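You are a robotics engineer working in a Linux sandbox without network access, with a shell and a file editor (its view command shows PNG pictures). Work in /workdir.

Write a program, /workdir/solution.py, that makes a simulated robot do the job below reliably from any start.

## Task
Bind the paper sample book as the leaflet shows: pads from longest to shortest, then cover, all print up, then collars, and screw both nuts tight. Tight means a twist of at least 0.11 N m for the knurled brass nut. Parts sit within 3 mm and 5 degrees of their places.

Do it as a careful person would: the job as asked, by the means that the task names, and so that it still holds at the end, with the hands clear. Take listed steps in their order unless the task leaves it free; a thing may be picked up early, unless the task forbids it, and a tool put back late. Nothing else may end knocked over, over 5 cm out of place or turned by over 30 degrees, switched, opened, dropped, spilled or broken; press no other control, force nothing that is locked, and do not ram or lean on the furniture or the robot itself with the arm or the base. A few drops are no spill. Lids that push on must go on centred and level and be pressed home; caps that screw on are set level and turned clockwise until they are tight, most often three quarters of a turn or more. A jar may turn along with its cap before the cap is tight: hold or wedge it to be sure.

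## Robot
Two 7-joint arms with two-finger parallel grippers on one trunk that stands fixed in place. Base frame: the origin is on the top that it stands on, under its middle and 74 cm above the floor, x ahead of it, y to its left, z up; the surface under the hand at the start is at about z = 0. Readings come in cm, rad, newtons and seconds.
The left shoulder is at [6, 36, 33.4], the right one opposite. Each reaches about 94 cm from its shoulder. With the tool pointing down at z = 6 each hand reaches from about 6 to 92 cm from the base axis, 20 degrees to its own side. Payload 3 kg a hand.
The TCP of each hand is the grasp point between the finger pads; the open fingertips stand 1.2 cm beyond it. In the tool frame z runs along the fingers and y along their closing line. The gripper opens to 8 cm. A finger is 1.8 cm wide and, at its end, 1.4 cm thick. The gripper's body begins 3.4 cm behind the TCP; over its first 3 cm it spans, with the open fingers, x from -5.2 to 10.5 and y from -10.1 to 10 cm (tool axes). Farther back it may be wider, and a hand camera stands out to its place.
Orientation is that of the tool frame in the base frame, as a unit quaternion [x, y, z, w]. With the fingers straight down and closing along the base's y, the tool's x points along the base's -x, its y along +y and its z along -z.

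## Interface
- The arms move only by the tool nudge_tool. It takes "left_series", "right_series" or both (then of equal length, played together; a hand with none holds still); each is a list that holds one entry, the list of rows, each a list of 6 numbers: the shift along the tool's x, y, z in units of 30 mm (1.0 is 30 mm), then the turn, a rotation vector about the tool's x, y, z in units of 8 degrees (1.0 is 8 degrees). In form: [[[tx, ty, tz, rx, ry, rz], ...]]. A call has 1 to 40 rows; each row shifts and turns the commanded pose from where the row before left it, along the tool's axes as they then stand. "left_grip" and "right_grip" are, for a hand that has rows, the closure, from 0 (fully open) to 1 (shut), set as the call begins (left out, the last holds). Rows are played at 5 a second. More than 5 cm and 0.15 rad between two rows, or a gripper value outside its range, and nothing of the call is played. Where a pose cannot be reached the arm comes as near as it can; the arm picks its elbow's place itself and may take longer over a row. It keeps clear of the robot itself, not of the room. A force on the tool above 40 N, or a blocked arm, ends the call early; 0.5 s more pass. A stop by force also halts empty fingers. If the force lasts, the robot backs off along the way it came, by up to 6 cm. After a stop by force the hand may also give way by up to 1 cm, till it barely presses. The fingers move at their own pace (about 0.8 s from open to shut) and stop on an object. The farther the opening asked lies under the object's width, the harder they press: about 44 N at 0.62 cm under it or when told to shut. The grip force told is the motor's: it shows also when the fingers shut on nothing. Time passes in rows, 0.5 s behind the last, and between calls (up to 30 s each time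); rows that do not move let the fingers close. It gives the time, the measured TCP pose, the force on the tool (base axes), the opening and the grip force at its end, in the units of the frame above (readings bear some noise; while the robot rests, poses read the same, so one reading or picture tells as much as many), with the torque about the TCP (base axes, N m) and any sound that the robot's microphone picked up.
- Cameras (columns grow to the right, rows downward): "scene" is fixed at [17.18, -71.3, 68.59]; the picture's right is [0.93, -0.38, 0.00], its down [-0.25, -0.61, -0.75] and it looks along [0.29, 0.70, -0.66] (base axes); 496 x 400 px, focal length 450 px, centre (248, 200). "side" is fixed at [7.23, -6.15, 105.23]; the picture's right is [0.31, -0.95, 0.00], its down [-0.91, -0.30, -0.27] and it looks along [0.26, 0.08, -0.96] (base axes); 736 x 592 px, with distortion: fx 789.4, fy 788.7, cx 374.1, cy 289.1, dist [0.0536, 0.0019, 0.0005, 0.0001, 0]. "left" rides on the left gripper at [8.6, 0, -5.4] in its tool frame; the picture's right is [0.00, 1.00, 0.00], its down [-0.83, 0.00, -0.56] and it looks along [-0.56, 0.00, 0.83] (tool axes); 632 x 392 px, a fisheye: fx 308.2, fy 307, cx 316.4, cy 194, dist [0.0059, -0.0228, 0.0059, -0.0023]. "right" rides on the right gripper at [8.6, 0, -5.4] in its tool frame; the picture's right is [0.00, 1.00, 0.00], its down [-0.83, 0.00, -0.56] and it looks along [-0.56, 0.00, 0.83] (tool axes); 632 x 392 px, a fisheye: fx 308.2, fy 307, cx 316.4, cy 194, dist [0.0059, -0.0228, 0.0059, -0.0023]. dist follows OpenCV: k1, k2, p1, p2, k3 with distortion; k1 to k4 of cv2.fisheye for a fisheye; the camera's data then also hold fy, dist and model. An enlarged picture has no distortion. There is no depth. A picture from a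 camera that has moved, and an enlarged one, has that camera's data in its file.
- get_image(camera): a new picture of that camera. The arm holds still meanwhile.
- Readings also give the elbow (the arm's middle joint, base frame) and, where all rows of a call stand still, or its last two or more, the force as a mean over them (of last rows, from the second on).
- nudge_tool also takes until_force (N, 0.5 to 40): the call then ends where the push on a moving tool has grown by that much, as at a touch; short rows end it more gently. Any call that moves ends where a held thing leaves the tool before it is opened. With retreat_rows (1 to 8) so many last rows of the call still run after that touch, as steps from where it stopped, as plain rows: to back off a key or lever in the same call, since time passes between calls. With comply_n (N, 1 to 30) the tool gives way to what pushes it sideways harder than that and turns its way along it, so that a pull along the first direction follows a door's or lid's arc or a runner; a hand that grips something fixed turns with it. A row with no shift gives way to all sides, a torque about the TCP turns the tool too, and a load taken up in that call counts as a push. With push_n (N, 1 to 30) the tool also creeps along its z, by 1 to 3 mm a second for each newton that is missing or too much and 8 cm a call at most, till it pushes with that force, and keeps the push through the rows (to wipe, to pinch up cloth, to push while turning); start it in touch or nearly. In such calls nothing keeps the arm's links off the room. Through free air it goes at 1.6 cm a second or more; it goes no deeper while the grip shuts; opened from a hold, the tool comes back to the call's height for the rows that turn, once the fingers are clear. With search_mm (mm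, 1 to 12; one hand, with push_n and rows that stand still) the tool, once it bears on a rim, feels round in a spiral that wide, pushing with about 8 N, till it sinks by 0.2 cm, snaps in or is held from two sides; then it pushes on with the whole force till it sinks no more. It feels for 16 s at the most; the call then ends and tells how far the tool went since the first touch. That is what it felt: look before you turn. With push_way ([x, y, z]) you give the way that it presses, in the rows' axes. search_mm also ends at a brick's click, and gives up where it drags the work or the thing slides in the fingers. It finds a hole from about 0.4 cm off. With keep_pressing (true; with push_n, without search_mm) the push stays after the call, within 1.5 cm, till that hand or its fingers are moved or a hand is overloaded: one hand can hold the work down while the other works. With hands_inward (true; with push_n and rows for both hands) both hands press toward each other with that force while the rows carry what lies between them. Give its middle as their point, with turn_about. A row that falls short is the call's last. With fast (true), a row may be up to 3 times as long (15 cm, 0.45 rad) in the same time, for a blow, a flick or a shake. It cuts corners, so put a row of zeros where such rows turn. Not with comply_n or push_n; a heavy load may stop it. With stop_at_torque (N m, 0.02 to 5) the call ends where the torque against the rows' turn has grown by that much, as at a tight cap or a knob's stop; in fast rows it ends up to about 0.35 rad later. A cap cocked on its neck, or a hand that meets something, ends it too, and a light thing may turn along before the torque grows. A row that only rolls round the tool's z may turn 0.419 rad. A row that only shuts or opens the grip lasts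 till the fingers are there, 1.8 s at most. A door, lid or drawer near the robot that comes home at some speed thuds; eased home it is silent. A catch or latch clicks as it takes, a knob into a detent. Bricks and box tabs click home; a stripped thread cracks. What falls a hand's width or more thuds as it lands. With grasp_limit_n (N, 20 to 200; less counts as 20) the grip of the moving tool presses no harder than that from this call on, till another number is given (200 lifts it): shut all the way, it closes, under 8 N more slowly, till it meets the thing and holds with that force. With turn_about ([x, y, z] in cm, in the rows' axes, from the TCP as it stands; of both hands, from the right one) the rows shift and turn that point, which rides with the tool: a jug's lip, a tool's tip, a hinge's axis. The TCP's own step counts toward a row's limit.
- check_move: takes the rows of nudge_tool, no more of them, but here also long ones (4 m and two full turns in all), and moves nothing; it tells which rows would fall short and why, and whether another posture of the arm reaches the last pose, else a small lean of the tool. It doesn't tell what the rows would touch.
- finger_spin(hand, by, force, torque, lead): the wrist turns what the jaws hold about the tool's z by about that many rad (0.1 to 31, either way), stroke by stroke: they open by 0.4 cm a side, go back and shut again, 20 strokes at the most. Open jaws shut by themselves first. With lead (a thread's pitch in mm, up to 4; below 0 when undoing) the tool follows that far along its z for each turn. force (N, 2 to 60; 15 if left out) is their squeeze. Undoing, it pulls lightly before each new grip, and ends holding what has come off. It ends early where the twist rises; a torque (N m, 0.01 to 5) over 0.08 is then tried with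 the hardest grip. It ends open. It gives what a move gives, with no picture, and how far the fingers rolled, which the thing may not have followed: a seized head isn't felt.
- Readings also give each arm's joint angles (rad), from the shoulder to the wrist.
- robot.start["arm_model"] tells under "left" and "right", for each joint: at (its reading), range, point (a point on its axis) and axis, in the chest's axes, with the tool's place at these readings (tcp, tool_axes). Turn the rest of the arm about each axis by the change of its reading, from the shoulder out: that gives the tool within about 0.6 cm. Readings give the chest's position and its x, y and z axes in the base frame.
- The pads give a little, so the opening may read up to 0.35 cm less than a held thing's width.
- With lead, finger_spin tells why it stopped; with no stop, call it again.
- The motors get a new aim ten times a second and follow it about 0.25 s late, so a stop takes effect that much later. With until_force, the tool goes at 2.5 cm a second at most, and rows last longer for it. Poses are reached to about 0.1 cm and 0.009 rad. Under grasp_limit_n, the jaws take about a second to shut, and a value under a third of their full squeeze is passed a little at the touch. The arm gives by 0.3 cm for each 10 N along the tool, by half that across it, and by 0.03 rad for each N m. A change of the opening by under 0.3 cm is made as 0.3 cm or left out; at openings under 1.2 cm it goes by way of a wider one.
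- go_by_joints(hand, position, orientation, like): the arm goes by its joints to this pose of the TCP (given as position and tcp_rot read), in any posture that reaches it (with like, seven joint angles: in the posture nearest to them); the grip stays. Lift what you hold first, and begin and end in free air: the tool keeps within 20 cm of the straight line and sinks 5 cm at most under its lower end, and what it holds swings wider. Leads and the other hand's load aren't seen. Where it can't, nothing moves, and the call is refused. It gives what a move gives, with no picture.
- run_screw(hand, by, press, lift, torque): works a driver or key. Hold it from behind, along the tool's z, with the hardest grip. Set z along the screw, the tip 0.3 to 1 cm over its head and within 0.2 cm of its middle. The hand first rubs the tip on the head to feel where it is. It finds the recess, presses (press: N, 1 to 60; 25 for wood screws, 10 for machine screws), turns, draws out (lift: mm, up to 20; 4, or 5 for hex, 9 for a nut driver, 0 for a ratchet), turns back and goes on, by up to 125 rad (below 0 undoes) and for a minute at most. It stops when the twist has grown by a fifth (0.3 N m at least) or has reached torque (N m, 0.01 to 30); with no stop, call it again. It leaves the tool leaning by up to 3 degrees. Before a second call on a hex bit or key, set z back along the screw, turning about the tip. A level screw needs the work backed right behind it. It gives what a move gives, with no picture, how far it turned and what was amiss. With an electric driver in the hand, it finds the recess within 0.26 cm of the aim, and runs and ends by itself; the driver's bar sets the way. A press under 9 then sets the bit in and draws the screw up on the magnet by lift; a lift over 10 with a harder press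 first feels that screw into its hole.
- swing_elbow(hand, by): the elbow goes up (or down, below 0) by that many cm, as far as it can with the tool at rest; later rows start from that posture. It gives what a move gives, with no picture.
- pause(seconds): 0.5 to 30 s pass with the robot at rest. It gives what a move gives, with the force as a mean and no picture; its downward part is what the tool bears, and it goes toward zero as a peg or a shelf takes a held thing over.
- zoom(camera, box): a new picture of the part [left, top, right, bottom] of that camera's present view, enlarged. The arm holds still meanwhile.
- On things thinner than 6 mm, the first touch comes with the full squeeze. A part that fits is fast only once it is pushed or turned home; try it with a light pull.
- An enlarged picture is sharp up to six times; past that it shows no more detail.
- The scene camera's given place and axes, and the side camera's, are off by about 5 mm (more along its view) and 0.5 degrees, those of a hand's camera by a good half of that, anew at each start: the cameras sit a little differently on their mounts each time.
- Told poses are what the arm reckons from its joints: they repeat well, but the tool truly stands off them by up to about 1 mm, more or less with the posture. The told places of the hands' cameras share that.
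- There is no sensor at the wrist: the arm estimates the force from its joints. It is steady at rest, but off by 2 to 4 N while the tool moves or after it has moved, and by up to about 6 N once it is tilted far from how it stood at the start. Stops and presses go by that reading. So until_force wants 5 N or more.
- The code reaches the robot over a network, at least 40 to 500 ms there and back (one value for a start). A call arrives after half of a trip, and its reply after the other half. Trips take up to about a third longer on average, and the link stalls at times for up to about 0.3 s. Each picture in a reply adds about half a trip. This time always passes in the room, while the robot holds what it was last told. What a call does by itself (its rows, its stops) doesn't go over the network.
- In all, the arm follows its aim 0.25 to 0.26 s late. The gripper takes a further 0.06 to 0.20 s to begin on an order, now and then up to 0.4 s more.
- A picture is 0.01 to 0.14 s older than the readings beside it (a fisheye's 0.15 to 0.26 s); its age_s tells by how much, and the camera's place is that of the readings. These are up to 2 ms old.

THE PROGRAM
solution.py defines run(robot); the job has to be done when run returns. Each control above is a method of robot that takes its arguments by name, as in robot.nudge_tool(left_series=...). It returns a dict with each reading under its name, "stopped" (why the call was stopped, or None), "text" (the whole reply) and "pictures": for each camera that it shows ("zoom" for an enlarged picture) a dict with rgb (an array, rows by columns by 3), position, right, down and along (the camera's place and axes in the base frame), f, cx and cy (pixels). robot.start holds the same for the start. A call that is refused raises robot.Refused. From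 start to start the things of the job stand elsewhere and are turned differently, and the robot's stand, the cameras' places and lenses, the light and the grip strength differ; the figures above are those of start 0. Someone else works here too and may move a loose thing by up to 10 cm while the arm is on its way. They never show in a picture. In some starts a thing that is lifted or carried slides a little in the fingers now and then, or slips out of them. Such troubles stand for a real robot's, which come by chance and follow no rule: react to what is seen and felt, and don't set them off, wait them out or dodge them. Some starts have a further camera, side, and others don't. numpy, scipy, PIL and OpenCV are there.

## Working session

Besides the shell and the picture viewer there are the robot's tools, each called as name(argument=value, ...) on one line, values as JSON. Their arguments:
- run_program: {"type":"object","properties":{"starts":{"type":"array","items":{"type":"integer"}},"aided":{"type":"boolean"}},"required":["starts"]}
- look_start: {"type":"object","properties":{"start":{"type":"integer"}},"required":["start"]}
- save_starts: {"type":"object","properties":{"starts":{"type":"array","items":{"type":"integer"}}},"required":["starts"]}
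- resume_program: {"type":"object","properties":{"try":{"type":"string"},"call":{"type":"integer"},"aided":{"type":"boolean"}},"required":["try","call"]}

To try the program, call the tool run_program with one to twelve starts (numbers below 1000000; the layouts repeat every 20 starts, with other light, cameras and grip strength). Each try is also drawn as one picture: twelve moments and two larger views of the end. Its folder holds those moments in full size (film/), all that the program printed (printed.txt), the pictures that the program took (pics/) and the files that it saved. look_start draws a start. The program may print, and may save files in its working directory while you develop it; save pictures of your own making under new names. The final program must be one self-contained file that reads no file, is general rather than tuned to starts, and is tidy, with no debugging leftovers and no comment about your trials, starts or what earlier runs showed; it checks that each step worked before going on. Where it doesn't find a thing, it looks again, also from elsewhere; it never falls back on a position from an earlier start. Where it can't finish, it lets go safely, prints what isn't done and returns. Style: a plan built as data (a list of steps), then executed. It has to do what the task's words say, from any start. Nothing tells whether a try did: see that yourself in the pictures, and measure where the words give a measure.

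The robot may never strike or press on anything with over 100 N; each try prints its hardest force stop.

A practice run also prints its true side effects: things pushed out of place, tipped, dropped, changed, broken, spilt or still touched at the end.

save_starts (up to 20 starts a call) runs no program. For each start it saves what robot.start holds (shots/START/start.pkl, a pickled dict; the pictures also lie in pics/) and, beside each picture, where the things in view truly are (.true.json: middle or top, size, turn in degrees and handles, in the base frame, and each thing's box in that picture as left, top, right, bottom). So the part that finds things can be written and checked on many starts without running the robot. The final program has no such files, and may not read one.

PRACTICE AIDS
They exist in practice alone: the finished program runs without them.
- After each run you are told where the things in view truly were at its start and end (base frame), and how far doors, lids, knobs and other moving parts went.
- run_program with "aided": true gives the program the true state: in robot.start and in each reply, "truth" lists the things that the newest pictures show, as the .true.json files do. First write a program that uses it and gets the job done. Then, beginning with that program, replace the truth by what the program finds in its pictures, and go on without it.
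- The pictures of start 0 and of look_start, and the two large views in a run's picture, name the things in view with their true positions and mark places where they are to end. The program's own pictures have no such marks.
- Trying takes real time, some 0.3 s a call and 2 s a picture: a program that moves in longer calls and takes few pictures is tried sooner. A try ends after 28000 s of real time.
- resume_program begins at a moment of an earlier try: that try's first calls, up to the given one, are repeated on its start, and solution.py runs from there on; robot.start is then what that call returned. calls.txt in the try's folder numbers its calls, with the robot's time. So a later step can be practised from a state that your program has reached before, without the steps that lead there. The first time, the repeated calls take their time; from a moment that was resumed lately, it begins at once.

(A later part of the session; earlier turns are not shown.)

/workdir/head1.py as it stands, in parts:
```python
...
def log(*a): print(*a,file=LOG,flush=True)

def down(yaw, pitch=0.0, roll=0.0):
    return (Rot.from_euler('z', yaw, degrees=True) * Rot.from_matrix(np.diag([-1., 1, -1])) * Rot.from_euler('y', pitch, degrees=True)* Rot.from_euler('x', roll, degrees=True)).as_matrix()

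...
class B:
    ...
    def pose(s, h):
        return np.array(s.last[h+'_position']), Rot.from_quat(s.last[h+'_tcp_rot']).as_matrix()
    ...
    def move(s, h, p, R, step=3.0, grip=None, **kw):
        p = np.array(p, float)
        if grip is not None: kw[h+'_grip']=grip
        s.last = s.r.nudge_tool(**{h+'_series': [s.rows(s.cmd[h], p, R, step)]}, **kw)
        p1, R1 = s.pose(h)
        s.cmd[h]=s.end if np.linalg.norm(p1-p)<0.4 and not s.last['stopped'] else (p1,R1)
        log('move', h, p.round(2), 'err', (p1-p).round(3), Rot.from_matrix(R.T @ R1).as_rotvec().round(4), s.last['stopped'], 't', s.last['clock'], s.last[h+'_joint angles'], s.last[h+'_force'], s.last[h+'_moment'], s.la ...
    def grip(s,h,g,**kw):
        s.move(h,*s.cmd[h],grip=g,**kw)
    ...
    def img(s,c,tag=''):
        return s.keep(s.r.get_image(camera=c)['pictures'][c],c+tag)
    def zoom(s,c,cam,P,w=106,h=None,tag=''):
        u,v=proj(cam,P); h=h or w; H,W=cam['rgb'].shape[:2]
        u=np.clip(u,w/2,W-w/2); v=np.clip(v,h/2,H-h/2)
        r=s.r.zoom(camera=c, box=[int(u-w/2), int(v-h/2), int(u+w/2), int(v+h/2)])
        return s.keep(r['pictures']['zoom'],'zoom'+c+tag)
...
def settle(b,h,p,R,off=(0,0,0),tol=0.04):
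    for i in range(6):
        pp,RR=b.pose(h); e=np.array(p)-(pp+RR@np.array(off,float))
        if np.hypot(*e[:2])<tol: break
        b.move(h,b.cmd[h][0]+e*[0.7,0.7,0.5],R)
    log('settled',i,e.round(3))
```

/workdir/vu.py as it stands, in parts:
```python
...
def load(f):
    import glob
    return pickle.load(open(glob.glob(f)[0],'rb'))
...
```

View /workdir/v/m.png

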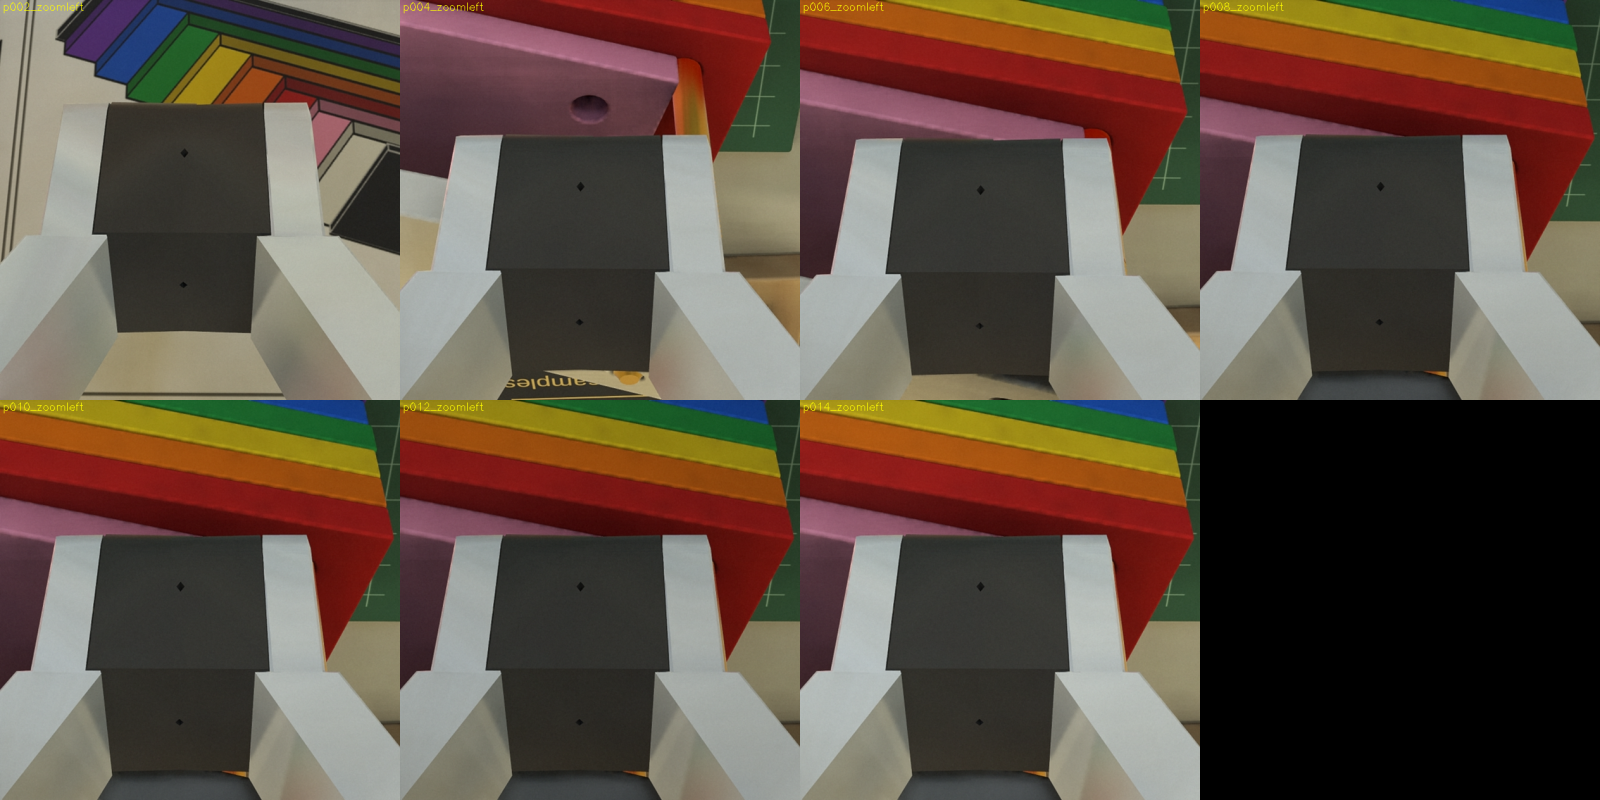

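```bash
cd /workdir && ls && cat head1.py
```

```text
head0.py
head1.py
kin.py
lg.py
mont.py
pics
pk.py
runs
shots
solution.py
start0
strip.py
v
vu.py
import numpy as np, time, pickle
from scipy.spatial.transform import Rotation as Rot
LOG=open('log.txt','w')
def log(*a): print(*a,file=LOG,flush=True)

def down(yaw, pitch=0.0, roll=0.0):
    return (Rot.from_euler('z', yaw, degrees=True) * Rot.from_matrix(np.diag([-1., 1, -1])) * Rot.from_euler('y', pitch, degrees=True)* Rot.from_euler('x', roll, degrees=True)).as_matrix()

def proj(cam, P):
    d = np.array(P, float) - cam['position']
    x, y, z = d @ cam['right'], d @ cam['down'], d @ cam['along']
    if cam.get('model') == 'fisheye':
        r = np.hypot(x, y); th = np.arctan2(r, z); k = cam['dist']
        td = th*(1+k[0]*th**2+k[1]*th**4+k[2]*th**6+k[3]*th**8)
        return cam['cx']+cam['f']*td*x/r, cam['cy']+cam['fy']*td*y/r
    return cam['cx']+cam['f']*x/z, cam['cy']+cam['f']*y/z

class B:
    def __init__(s, robot):
        s.r = robot; s.last = robot.start
        s.cmd = {h: s.pose(h) for h in ('left','right')}
        s.n=0
    def pose(s, h):
        return np.array(s.last[h+'_position']), Rot.from_quat(s.last[h+'_tcp_rot']).as_matrix()
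    def rows(s, start, p, R, step=3.0):
        p0, R0 = start
        rv = Rot.from_matrix(R0.T @ R).as_rotvec()
        n = int(max(1, np.ceil(np.linalg.norm(p-p0)/step), np.ceil(np.linalg.norm(rv)/0.13)))
        rows = []
        Rk = R0; pk=np.array(p0,float)
        for k in range(1,n+1):
            t=np.round(Rk.T@(p0+(p-p0)*k/n-pk),2); r=np.round(Rot.from_matrix(Rk.T@R0@Rot.from_rotvec(rv*k/n).as_matrix()).as_rotvec(),3)
            rows.append(list(t/3) + list(np.degrees(r)/8))
            pk=pk+Rk@t; Rk = Rk @ Rot.from_rotvec(r).as_matrix()
        s.end=(pk,Rk)
        return [[float(x) for x in r] for r in rows]
    def move(s, h, p, R, step=3.0, grip=None, **kw):
        p = np.array(p, float)
        if grip is not None: kw[h+'_grip']=grip
        s.last = s.r.nudge_tool(**{h+'_series': [s.rows(s.cmd[h], p, R, step)]}, **kw)
        p1, R1 = s.pose(h)
        s.cmd[h]=s.end if np.linalg.norm(p1-p)<0.4 and not s.last['stopped'] else (p1,R1)
        log('move', h, p.round(2), 'err', (p1-p).round(3), Rot.from_matrix(R.T @ R1).as_rotvec().round(4), s.last['stopped'], 't', s.last['clock'], s.last[h+'_joint angles'], s.last[h+'_force'], s.last[h+'_moment'], s.last[h+'_opening'], s.last[h+'_gripper_force'], s.last.get('sound',''))
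    def grip(s,h,g,**kw):
        s.move(h,*s.cmd[h],grip=g,**kw)
    def check(s,h,pts):
        rows=[]; a=s.cmd[h]
        for p,R in pts:
            p=np.array(p,float); rows+=s.rows(a,p,R,4.9); a=(p,R)
        return s.r.check_move(**{h+'_series': [rows]})['text']
    def keep(s,pic,tag):
        s.n+=1
        d={k:v for k,v in pic.items()}; d['truth0']=s.r.start.get('truth'); d['state']={k:v for k,v in s.last.items() if k not in('pictures','text')}
        pickle.dump(d,open(f'p{s.n:03d}_{tag}.pkl','wb'))
        return pic
    def img(s,c,tag=''):
        return s.keep(s.r.get_image(camera=c)['pictures'][c],c+tag)
    def zoom(s,c,cam,P,w=106,h=None,tag=''):
        u,v=proj(cam,P); h=h or w; H,W=cam['rgb'].shape[:2]
        u=np.clip(u,w/2,W-w/2); v=np.clip(v,h/2,H-h/2)
        r=s.r.zoom(camera=c, box=[int(u-w/2), int(v-h/2), int(u+w/2), int(v+h/2)])
        return s.keep(r['pictures']['zoom'],'zoom'+c+tag)
    def path(s,h,pts,R,**kw):
        rows=[]; a=s.cmd[h]
        for p in pts:
            rows+=s.rows(a,np.array(p,float),R); a=s.end
        s.last=s.r.nudge_tool(**{h+'_series':[rows]},**kw); s.cmd[h]=a
def settle(b,h,p,R,off=(0,0,0),tol=0.04):
    for i in range(6):
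        pp,RR=b.pose(h); e=np.array(p)-(pp+RR@np.array(off,float))
        if np.hypot(*e[:2])<tol: break
        b.move(h,b.cmd[h][0]+e*[0.7,0.7,0.5],R)
    log('settled',i,e.round(3))
```

```bash
cd /workdir && cat vu.py kin.py mont.py pk.py lg.py && cat runs/017_start0/solution.py | sed -n '/^def run/,$p'
```

```text
import pickle,numpy as np,cv2
from scipy.spatial.transform import Rotation as Rot
def load(f):
    import glob
    return pickle.load(open(glob.glob(f)[0],'rb'))
def proj(cam,P):
    d=np.asarray(P,float)-cam['position']
    x,y,z=d@cam['right'],d@cam['down'],d@cam['along']
    if cam.get('model')=='fisheye':
        r=np.hypot(x,y)+1e-9; th=np.arctan2(r,z); k=cam['dist']
        td=th*(1+k[0]*th**2+k[1]*th**4+k[2]*th**6+k[3]*th**8)
        return np.stack([cam['cx']+cam['f']*td*x/r,cam['cy']+cam['fy']*td*y/r],-1)
    return np.stack([cam['cx']+cam['f']*x/z,cam['cy']+cam['f']*y/z],-1)
def ortho(cam,o,ex,ey,w,h,s,grid=True):
    u,v=np.meshgrid((np.arange(int(w*s))+.5)/s,(np.arange(int(h*s))+.5)/s)
    P=np.array(o,float)+u[...,None]*np.array(ex,float)+v[...,None]*np.array(ey,float)
    uv=proj(cam,P).astype(np.float32)
    im=cv2.remap(cam['rgb'],uv[...,0],uv[...,1],cv2.INTER_LINEAR)[...,::-1].copy()
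    if grid:
        for i in range(int(w)+1):
            for j in range(int(h)+1):
                cv2.drawMarker(im,(int(i*s),int(j*s)),(0,255,0),0,5)
            cv2.putText(im,'%g'%round(np.dot(o,ex)+i,1),(int(i*s)-4,10),0,0.33,(0,255,255))
        for j in range(int(h)+1): cv2.putText(im,'%g'%round(np.dot(o,ey)+j,1),(0,int(j*s)+4),0,0.33,(0,255,255))
    return im
import numpy as np, pickle
from scipy.spatial.transform import Rotation as Rot
from scipy.optimize import least_squares
S=pickle.load(open('shots/0/start.pkl','rb'))
def down(yaw, pitch=0.0, roll=0):
    return (Rot.from_euler('z', yaw, degrees=True) * Rot.from_matrix(np.diag([-1., 1, -1])) * Rot.from_euler('y', pitch, degrees=True)* Rot.from_euler('x', roll, degrees=True)).as_matrix()
def rot(a,t):
    K=np.array([[0,-a[2],a[1]],[a[2],0,-a[0]],[-a[1],a[0],0]])
    return np.eye(3)+np.sin(t)*K+(1-np.cos(t))*K@K
class Arm:
    def __init__(s,h):
        m=S['arm_model'][h]; s.at=np.array(m['at']); s.rng=np.array(m['range']); s.pt=np.array(m['point'])+[0,0,33.4]
        s.ax=np.array(m['axis']); s.ax/=np.linalg.norm(s.ax,axis=1)[:,None]; s.tcp=np.array(m['tcp'])+[0,0,33.4]
        s.R=Rot.from_matrix(np.array(m['tool_axes']).T).as_matrix()
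    def fk(s,q,full=False):
        R=np.eye(3); t=np.zeros(3); P=[];A=[]
        for i in range(7):
            P.append(R@s.pt[i]+t); A.append(R@s.ax[i])
            Ri=rot(s.ax[i],q[i]-s.at[i]); t=t+R@(s.pt[i]-Ri@s.pt[i]); R=R@Ri
        p=R@s.tcp+t
        if full: return p,R@s.R,np.array(P),np.array(A)
        return p,R@s.R
    def ik(s,p,R,q0,it=60):
        q=np.array(q0,float)
        for _ in range(it):
            pp,RR,P,A=s.fk(q,True)
            e=np.r_[(p-pp)/30,Rot.from_matrix(R@RR.T).as_rotvec()]
            if np.linalg.norm(e)<1e-4: return q
            J=np.vstack([np.cross(A,pp-P).T/30,A.T])
            dq=J.T@np.linalg.solve(J@J.T+1e-3*np.eye(6),e)
            dq*=min(1,0.5/np.abs(dq).max())
            q=np.clip(q+dq,s.rng[:,0],s.rng[:,1])
        return None
    def margin(s,q): return np.minimum(q-s.rng[:,0],s.rng[:,1]-q).min()
    def sols(s,p,R,n=60,seed=0):
        rs=np.random.RandomState(seed); out=[]
        for _ in range(n):
            q=s.ik(np.array(p,float),R,rs.uniform(s.rng[:,0],s.rng[:,1]))
            if q is not None: out.append(q)
        return sorted(out,key=lambda q:-s.margin(q))
if __name__=='__main__':
    np.set_printoptions(precision=2,suppress=True,linewidth=200)
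    L,Rr=Arm('left'),Arm('right')
    print(L.fk([2.063, 0.059, -1.119, 2.784, 0.157, 0.339, -0.773]))
    for nm,A,yaw,pts in [('left',L,-90,[(23.6,30.5),(23.6,25.5),(32.2,33),(32.2,28),(29.5,5),(29.5,10)]),('right',Rr,90,[(23.6,-26.5),(23.6,-31.5),(32.2,-29),(32.2,-34),(29.5,5),(29.5,0)])]:
        for x,y in pts:
            for z in (2.8,11):
                so=A.sols([x,y,z],down(yaw))
                print(nm,x,y,z,len(so))
                for q in so[:2]: print('     ',q,round(A.margin(q),2),A.fk(q,True)[2][3],A.fk(q,True)[2][4])
import sys,cv2,numpy as np,os
def mont(files,out,cols=3,w=632,label=True):
    ims=[]
    for f in files:
        im=cv2.imread(f) if isinstance(f,str) else f
        im=cv2.resize(im,(w,int(round(im.shape[0]*w/im.shape[1]))),interpolation=cv2.INTER_AREA if im.shape[1]>w else cv2.INTER_CUBIC)
        if label and isinstance(f,str): cv2.putText(im,os.path.basename(f)[:-4],(4,16),0,0.5,(0,255,255),1)
        ims.append(im)
    rows=[]
    for i in range(0,len(ims),cols):
        r=ims[i:i+cols]; h=max(x.shape[0] for x in r)
        r=[np.pad(x,((0,h-x.shape[0]),(0,0),(0,0))) for x in r]
        r=np.hstack(r); rows.append(np.pad(r,((0,0),(0,w*cols-r.shape[1]),(0,0))))
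    cv2.imwrite(out,np.vstack(rows))
if __name__=='__main__':
    out,cols,w=sys.argv[1],int(sys.argv[2]),int(sys.argv[3])
    mont(sys.argv[4:],out,cols,w)
import sys,pickle,cv2,os
from mont import mont
out,cols,w=sys.argv[1],int(sys.argv[2]),int(sys.argv[3])
ims=[]
for f in sys.argv[4:]:
    im=pickle.load(open(f,'rb'))['rgb'][...,::-1].copy()
    cv2.putText(im,os.path.basename(f)[:-4],(4,16),0,0.55,(0,255,255),1); ims.append(im)
mont(ims,out,cols,w)
import re,sys
for l in open(sys.argv[1]):
    if l.startswith('move'):
        m=re.match(r'move (\w+) (\[.*?\]) err (\[.*?\]) (\[.*?\]) (.*) t ([\d.]+) (\[.*?\]) (\[.*?\]) (\[.*?\]) (.*)',l)
        g=m.groups()
        z=float(g[1][1:-1].split()[2])
        if g[4]!='None' or z<float(sys.argv[2]): print(g[0][0],' '.join(g[1].split()),' '.join(g[2].split()),g[4][:110] if g[4]!='None' else '',g[5],g[7],g[9])
    else: print(l.strip()[:int(sys.argv[3]) if len(sys.argv)>3 else 140])
def run(robot):
    b=B(robot); T=robot.start['truth']
    g=lambda n:[t for t in T if n in t['name']]
    bk=g('back')[0]
    zs=0.7
    b.move('right',[45,-48,45],down(0))
    for name in ['purple','blue','green','yellow','orange','red','pink','white','front cover']:
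        t=g(name)[0]; P=np.array(t['centre']); ln,_,th=t['size']; zb=1.6
        pitch=25 if name=='purple' else 0
        Rg=down(t['yaw'],pitch)
        log('=====',name)
        if name in('red',):
            b.move('left',[40,30,33],down(0)); b.move('left',[45,48,45],down(0))
            b.move('right',[38,-10,25],down(45))
            off=-5.0
            b.move('right',[32,5,20],down(90))
            while not pick(b,'right',P+[0,off,0],2.5,down(90)): pass
            b.move('right',[P[0],15,12],down(90))
            P=np.array(g('blue')[0]['centre'])
            b.move('right',P+[0,off,10],down(90))
            b.move('right',P+[0,off,2.5],down(90))
            b.move('right',[P[0],P[1]+off,2.55],down(90),step=0.4,until_force=8)
            b.grip('right',0.15)
            b.move('right',P+[0,off,12],down(90))
            b.move('right',[42,-35,25],down(45))
            b.move('right',[45,-48,45],down(0))
            b.move('left',[38,20,25],down(-45))
        b.move('left',[min(P[0],40),P[1]*0.6,13],Rg)
        gz=zb-(0.35 if th>0.4 else 0.2)+1.2+(0.15 if pitch else 0)
        while True:
            G=pick(b,'left',P+[0,1.0 if name not in('front cover','white') else 0,0],gz,Rg,back=-8 if pitch else 0)
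            if G: break
            b.move('left',[P[0],P[1]*0.6,13],Rg,grip=0)
            t=truth(b,name)[0]; P=np.array(t['centre']); Rg=down(t['yaw'],pitch)
        a=np.radians(t['yaw']+180)
        H=P+(ln/2-1.2)*np.array([np.cos(a),np.sin(a),0]); H[2]=zb
        off=G[1].T@(H-G[0]); off[1]=0
        c=np.array(bk['centre']); a=np.radians(bk['yaw']+180); tip=c+8.8*np.array([np.cos(a),np.sin(a),0]); tip[2]=7.9
        L=down(bk['yaw'],pitch)
        b.move('left',[min(P[0],38),b.cmd['left'][0][1],11],L)
        b.move('left',tip-L@off+[0,0,1.5],L)
        b.move('left',tip-L@off,L)
        settle(b,'left',tip,L,off=off)
        q=b.cmd['left'][0]-[0,0,1.35]
        b.move('left',q,L,step=0.2,until_force=6)
        im=b.img('left',name+'in')
        b.path('left',[q+[0,0.13*np.sin(k*np.pi/4),-0.018*k] for k in range(1,33)]+[q-[0,0,0.7]],L)
        im=b.img('left',name+'seam')
        p=q.copy(); p[2]=zs+1.2+0.2+(0.3 if pitch else 0)
        b.move('left',p,L,step=0.4,until_force=8)
        if b.last['stopped']: return
        b.grip('left',0.1)
        p[2]=12
        b.move('left',p,L)
        r=robot.get_image(camera='left'); b.keep(r['pictures']['left'],name+'done')
        bk=([t for t in r['truth'] if 'back' in t['name']]+[bk])[0]; log(bk)
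        zs+=th
    b.move('left',[35,5,14],down(0))
```

View /workdir/start0/pics/000_side.png

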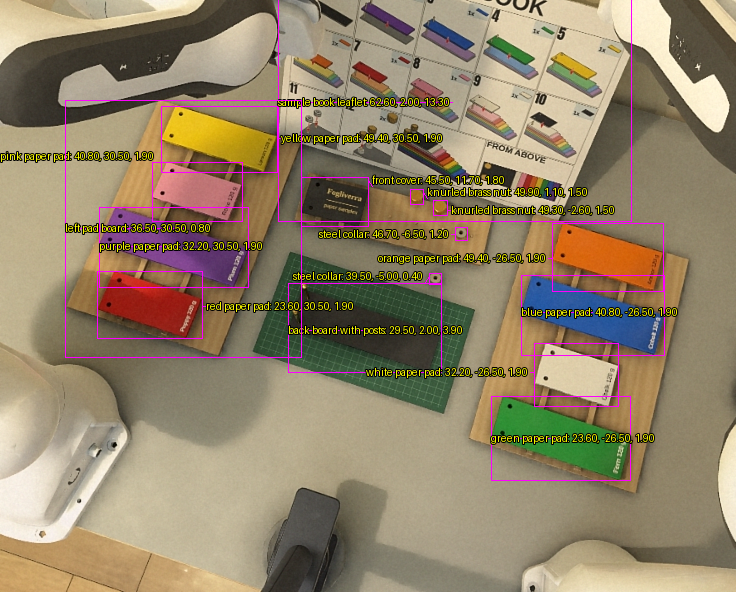

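```bash
cd /workdir && python3 -c "
import json
for t in json.load(open('shots/0/pics/000_side.true.json')): print(t)
" 2>&1 | cut -c1-250 | head -30; ls shots/0 shots/0/pics
```

```text
time_s
things
shots/0:
pics
start.pkl

shots/0/pics:
000_left.json
000_left.png
000_left.true.json
000_right.json
000_right.png
000_right.true.json
000_scene.json
000_scene.png
000_scene.true.json
000_side.json
000_side.png
000_side.true.json
```

```bash
cd /workdir && python3 -c "
import json
for t in json.load(open('shots/0/pics/000_side.true.json'))['things']: print(t)
" 2>&1 | cut -c1-250 | head -30; sed -n '/^def pick/,/^def run/p' runs/017_start0/solution.py; sed -n '/^def truth/,/^def /p' runs/017_start0/solution.py
```

```text
{'name': 'back board with posts', 'centre': [29.5, 2.0, 3.9], 'size': [20.0, 5.6, 7.2], 'yaw': -90.0, 'tilt': 0, 'foot_top_z': [0.3, 7.5], 'box': [288, 283, 441, 372]}
{'name': 'purple paper pad', 'centre': [32.2, 30.5, 1.9], 'size': [19.6, 5.6, 0.6], 'yaw': -90.0, 'tilt': 0, 'foot_top_z': [1.6, 2.2], 'box': [99, 207, 248, 287]}
{'name': 'blue paper pad', 'centre': [40.8, -26.5, 1.9], 'size': [18.2, 5.6, 0.6], 'yaw': -90.0, 'tilt': 0, 'foot_top_z': [1.6, 2.2], 'box': [521, 275, 664, 355]}
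{'name': 'green paper pad', 'centre': [23.6, -26.5, 1.9], 'size': [16.8, 5.6, 0.6], 'yaw': -90.0, 'tilt': 0, 'foot_top_z': [1.6, 2.2], 'box': [491, 396, 630, 480]}
{'name': 'yellow paper pad', 'centre': [49.4, 30.5, 1.9], 'size': [15.4, 5.6, 0.6], 'yaw': -90.0, 'tilt': 0, 'foot_top_z': [1.6, 2.2], 'box': [161, 106, 277, 172]}
{'name': 'orange paper pad', 'centre': [49.4, -26.5, 1.9], 'size': [14.0, 5.6, 0.6], 'yaw': -90.0, 'tilt': 0, 'foot_top_z': [1.6, 2.2], 'box': [552, 223, 663, 291]}
{'name': 'red paper pad', 'centre': [23.6, 30.5, 1.9], 'size': [12.6, 5.6, 0.6], 'yaw': -90.0, 'tilt': 0, 'foot_top_z': [1.6, 2.2], 'box': [97, 271, 202, 338]}
{'name': 'pink paper pad', 'centre': [40.8, 30.5, 1.9], 'size': [11.2, 5.6, 0.6], 'yaw': -90.0, 'tilt': 0, 'foot_top_z': [1.6, 2.2], 'box': [152, 162, 242, 221]}
{'name': 'white paper pad', 'centre': [32.2, -26.5, 1.9], 'size': [9.8, 5.6, 0.6], 'yaw': -90.0, 'tilt': 0, 'foot_top_z': [1.6, 2.2], 'box': [534, 343, 618, 406]}
{'name': 'front cover', 'centre': [45.5, 11.7, 1.8], 'size': [8.4, 5.6, 0.3], 'yaw': -86.0, 'tilt': 0, 'foot_top_z': [1.6, 1.9], 'box': [301, 177, 368, 226]}
{'name': 'steel collar', 'centre': [46.7, -6.5, 1.2], 'size': [1.5, 1.5, 0.8], 'yaw': -113.0, 'tilt': 0, 'foot_top_z': [0.8, 1.6], 'box': [455, 227, 467, 240]}
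{'name': 'steel collar', 'centre': [39.5, -5.0, 0.4], 'size': [1.5, 1.5, 0.8], 'yaw': 124.0, 'tilt': 0, 'foot_top_z': [0.0, 0.8], 'box': [429, 273, 441, 284]}
{'name': 'knurled brass nut', 'centre': [49.3, -2.6, 1.5], 'size': [1.8, 1.7, 1.4], 'yaw': -127.0, 'tilt': 0, 'foot_top_z': [0.8, 2.3], 'box': [433, 200, 447, 215]}
{'name': 'knurled brass nut', 'centre': [49.9, 1.1, 1.5], 'size': [1.8, 1.7, 1.4], 'yaw': 22.0, 'tilt': 0, 'foot_top_z': [0.8, 2.3], 'box': [410, 189, 423, 204]}
{'name': 'sample book leaflet', 'centre': [62.6, 2.0, 13.3], 'size': [42.0, 19.3, 26.5], 'yaw': -90.0, 'tilt': 0, 'foot_top_z': [0.0, 26.5], 'box': [278, -18, 631, 221]}
{'name': 'left pad board', 'centre': [36.5, 30.5, 0.8], 'size': [22.0, 33.0, 1.6], 'yaw': -90.0, 'tilt': 0, 'foot_top_z': [0.0, 1.6], 'box': [65, 100, 301, 357]}
def pick(b,h,c,ztcp,R,opening=7.0,top=11,force=35,back=0):
    b.move(h,[c[0],c[1]+back,top],R,grip=1-opening/8)
    b.move(h,[c[0],c[1],ztcp+1.8],R)
    b.move(h,[c[0],c[1],ztcp],R,step=0.4,until_force=8)
    b.grip(h,1,grasp_limit_n=force)
    g=b.pose(h)
    b.move(h,[c[0],c[1],ztcp+1.8],R,step=1)
    if b.last['stopped']: return None
    b.move(h,[c[0],c[1]+back,top],R,step=2)
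    return None if b.last['stopped'] else g
def truth(b,n):
    r=b.r.get_image(camera='side'); t=[t for t in r['truth'] if n in t['name']]; log('truth',[(x['centre'],x['yaw']) for x in t]); return t
def run(robot):
def truth(b,n):
    r=b.r.get_image(camera='side'); t=[t for t in r['truth'] if n in t['name']]; log('truth',[(x['centre'],x['yaw']) for x in t]); return t
def run(robot):
```

```bash
cd /workdir && cat head1.py > solution.py && cat >> solution.py <<'EOF'
def pick(b,h,c,ztcp,R,opening=7.0,top=11,force=35,back=0):
    b.move(h,[c[0],c[1]+back,top],R,grip=1-opening/8)
    b.move(h,[c[0],c[1],ztcp+2.0],R)
    settle(b,h,[c[0],c[1],ztcp+2.0],R)
    q=b.cmd[h][0].copy(); q[2]=ztcp
    b.move(h,q,R,step=0.4,until_force=8)
    b.grip(h,1,grasp_limit_n=force)
    g=b.pose(h)
    b.move(h,[c[0],c[1],ztcp+1.8],R,step=1)
    if b.last['stopped']: return None
    b.move(h,[c[0],c[1]+back,top],R,step=2)
    return None if b.last['stopped'] else g
def truth(b,n):
    r=b.r.get_image(camera='scene'); t=[t for t in r['truth'] if n in t['name']]; log('truth',[(x['centre'],x['yaw'],x['tilt'],x['foot_top_z']) for x in t]); return t
def look(b,tag):
    im=b.img('left',tag); p,R=b.pose('left'); b.zoom('left',im,p+R@[0,0,1.3],w=130,tag=tag)
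def run(robot):
    b=B(robot); T=robot.start['truth']
    g=lambda n:[t for t in T if n in t['name']]
    bk=g('back')[0]
    b.move('right',[45,-48,45],down(0))
    b.move('left',[40,5,20],down(0))
    c=np.array(bk['centre']); a=np.radians(bk['yaw']+180); u=np.array([np.cos(a),np.sin(a),0]); v=np.array([u[1],-u[0],0])
    tip=c+8.8*u-1.8*v; tip[2]=7.5
    R=down(0)
    t=g('collar')[0]; P=np.array(t['centre'])
    G=pick(b,'left',P,P[2]-0.4+1.5,R,opening=3)
    look(b,'collar')
    dz=G[0][2]-(P[2]-0.4)
    b.move('left',tip+[0,0,dz+2],R)
    b.move('left',tip+[0,0,dz+0.4],R); settle(b,'left',tip+[0,0,dz+0.4],R)
    look(b,'over')
    q=b.cmd['left'][0].copy()
    b.move('left',q-[0,0,1.0],R,step=0.1,until_force=6)
    look(b,'on')
    b.move('left',q-[0,0,1.6],R,step=0.1,until_force=6)
    look(b,'on2')
    b.move('left',q-[0,0,2.2],R,step=0.1,until_force=6)
    b.grip('left',0.65)
    b.move('left',q+[0,0,3],R)
    truth(b,'collar')
    t=g('nut')[0]; P=np.array(t['centre'])
    G=pick(b,'left',P,0.8+1.6,R,opening=3)
    look(b,'nut')
    dz=G[0][2]-0.8
    b.move('left',tip+[0,0,dz+2],R)
    b.move('left',tip+[0,0,dz+0.4],R); settle(b,'left',tip+[0,0,dz+0.4],R)
    look(b,'nover')
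    q=b.cmd['left'][0].copy()
    b.move('left',q-[0,0,1.0],R,step=0.05,until_force=6)
    look(b,'non')
    truth(b,'nut')
    b.last=robot.nudge_tool(left_series=[[[0]*6]*5],push_n=8,search_mm=3); log(b.last['text'])
    look(b,'nsearch')
    for k in range(4):
        b.last=robot.finger_spin(hand='left',by=6.3,force=15,torque=0.15,lead=0.8); log(b.last['text'])
        look(b,'spin%d'%k); truth(b,'nut'); truth(b,'back')
    b.cmd['left']=b.pose('left')
    b.move('left',b.cmd['left'][0]+[0,0,5],b.cmd['left'][1])
EOF
```

```text
(no output)
```

run_program(starts=[0], aided=true)

```text
start 0: the program ran to its end; ended at 77 s after 83 calls; force stops 1, the hardest at 40 N; side effects: none; picture: runs/020_start0/film.png
truly, at the start (base frame, cm): back board with posts middle [29.5, 2.0, 3.9], turned -90.0 degrees; purple paper pad middle [32.2, 30.5, 1.9], turned -90.0 degrees; blue paper pad middle [40.8, -26.5, 1.9], turned -90.0 degrees; green paper pad middle [23.6, -26.5, 1.9], turned -90.0 degrees; yellow paper pad middle [49.4, 30.5, 1.9], turned -90.0 degrees; orange paper pad middle [49.4, -26.5, 1.9], turned -90.0 degrees; red paper pad middle [23.6, 30.5, 1.9], turned -90.0 degrees; pink paper pad middle [40.8, 30.5, 1.9], turned -90.0 degrees; white paper pad middle [32.2, -26.5, 1.9], turned -90.0 degrees; front cover middle [45.5, 11.7, 1.8], turned -86.0 degrees; steel collar middle [46.7, -6.5, 1.2], turned -113.0 degrees; steel collar middle [39.5, -5.0, 0.4], turned 124.0 degrees; knurled brass nut middle [49.3, -2.6, 1.5], turned -127.0 degrees; knurled brass nut middle [49.9, 1.1, 1.5], turned 22.0 degrees; sample book leaflet middle [62.6, 2.0, 13.3], turned -90.0 degrees; left pad board middle [36.5, 30.5, 0.8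], turned -90.0 degrees
truly, at the end (base frame, cm): back board with posts middle [29.5, 2.0, 3.9], turned -90.0 degrees; purple paper pad middle [32.2, 30.5, 1.9], turned -90.0 degrees; blue paper pad middle [40.8, -26.5, 1.9], turned -90.0 degrees; green paper pad middle [23.6, -26.5, 1.9], turned -90.0 degrees; yellow paper pad middle [49.4, 30.5, 1.9], turned -90.0 degrees; orange paper pad middle [49.4, -26.5, 1.9], turned -90.0 degrees; red paper pad middle [23.6, 30.5, 1.9], turned -90.0 degrees; pink paper pad middle [40.8, 30.5, 1.9], turned -90.0 degrees; white paper pad middle [32.2, -26.5, 1.9], turned -90.0 degrees; front cover middle [45.5, 11.7, 1.8], turned -86.0 degrees; steel collar middle [27.7, 10.8, 1.1], turned -112.0 degrees; steel collar middle [39.5, -5.0, 0.4], turned 124.0 degrees; knurled brass nut middle [49.3, -2.3, 1.5], turned -131.0 degrees; knurled brass nut middle [49.8, 1.1, 1.5], turned 22.0 degrees; green work mat middle [29.5, 2.0, 0.2], turned -90.0 degrees; cover board middle [46.1, 3.3, 0.8], turned -86.0 degrees
```

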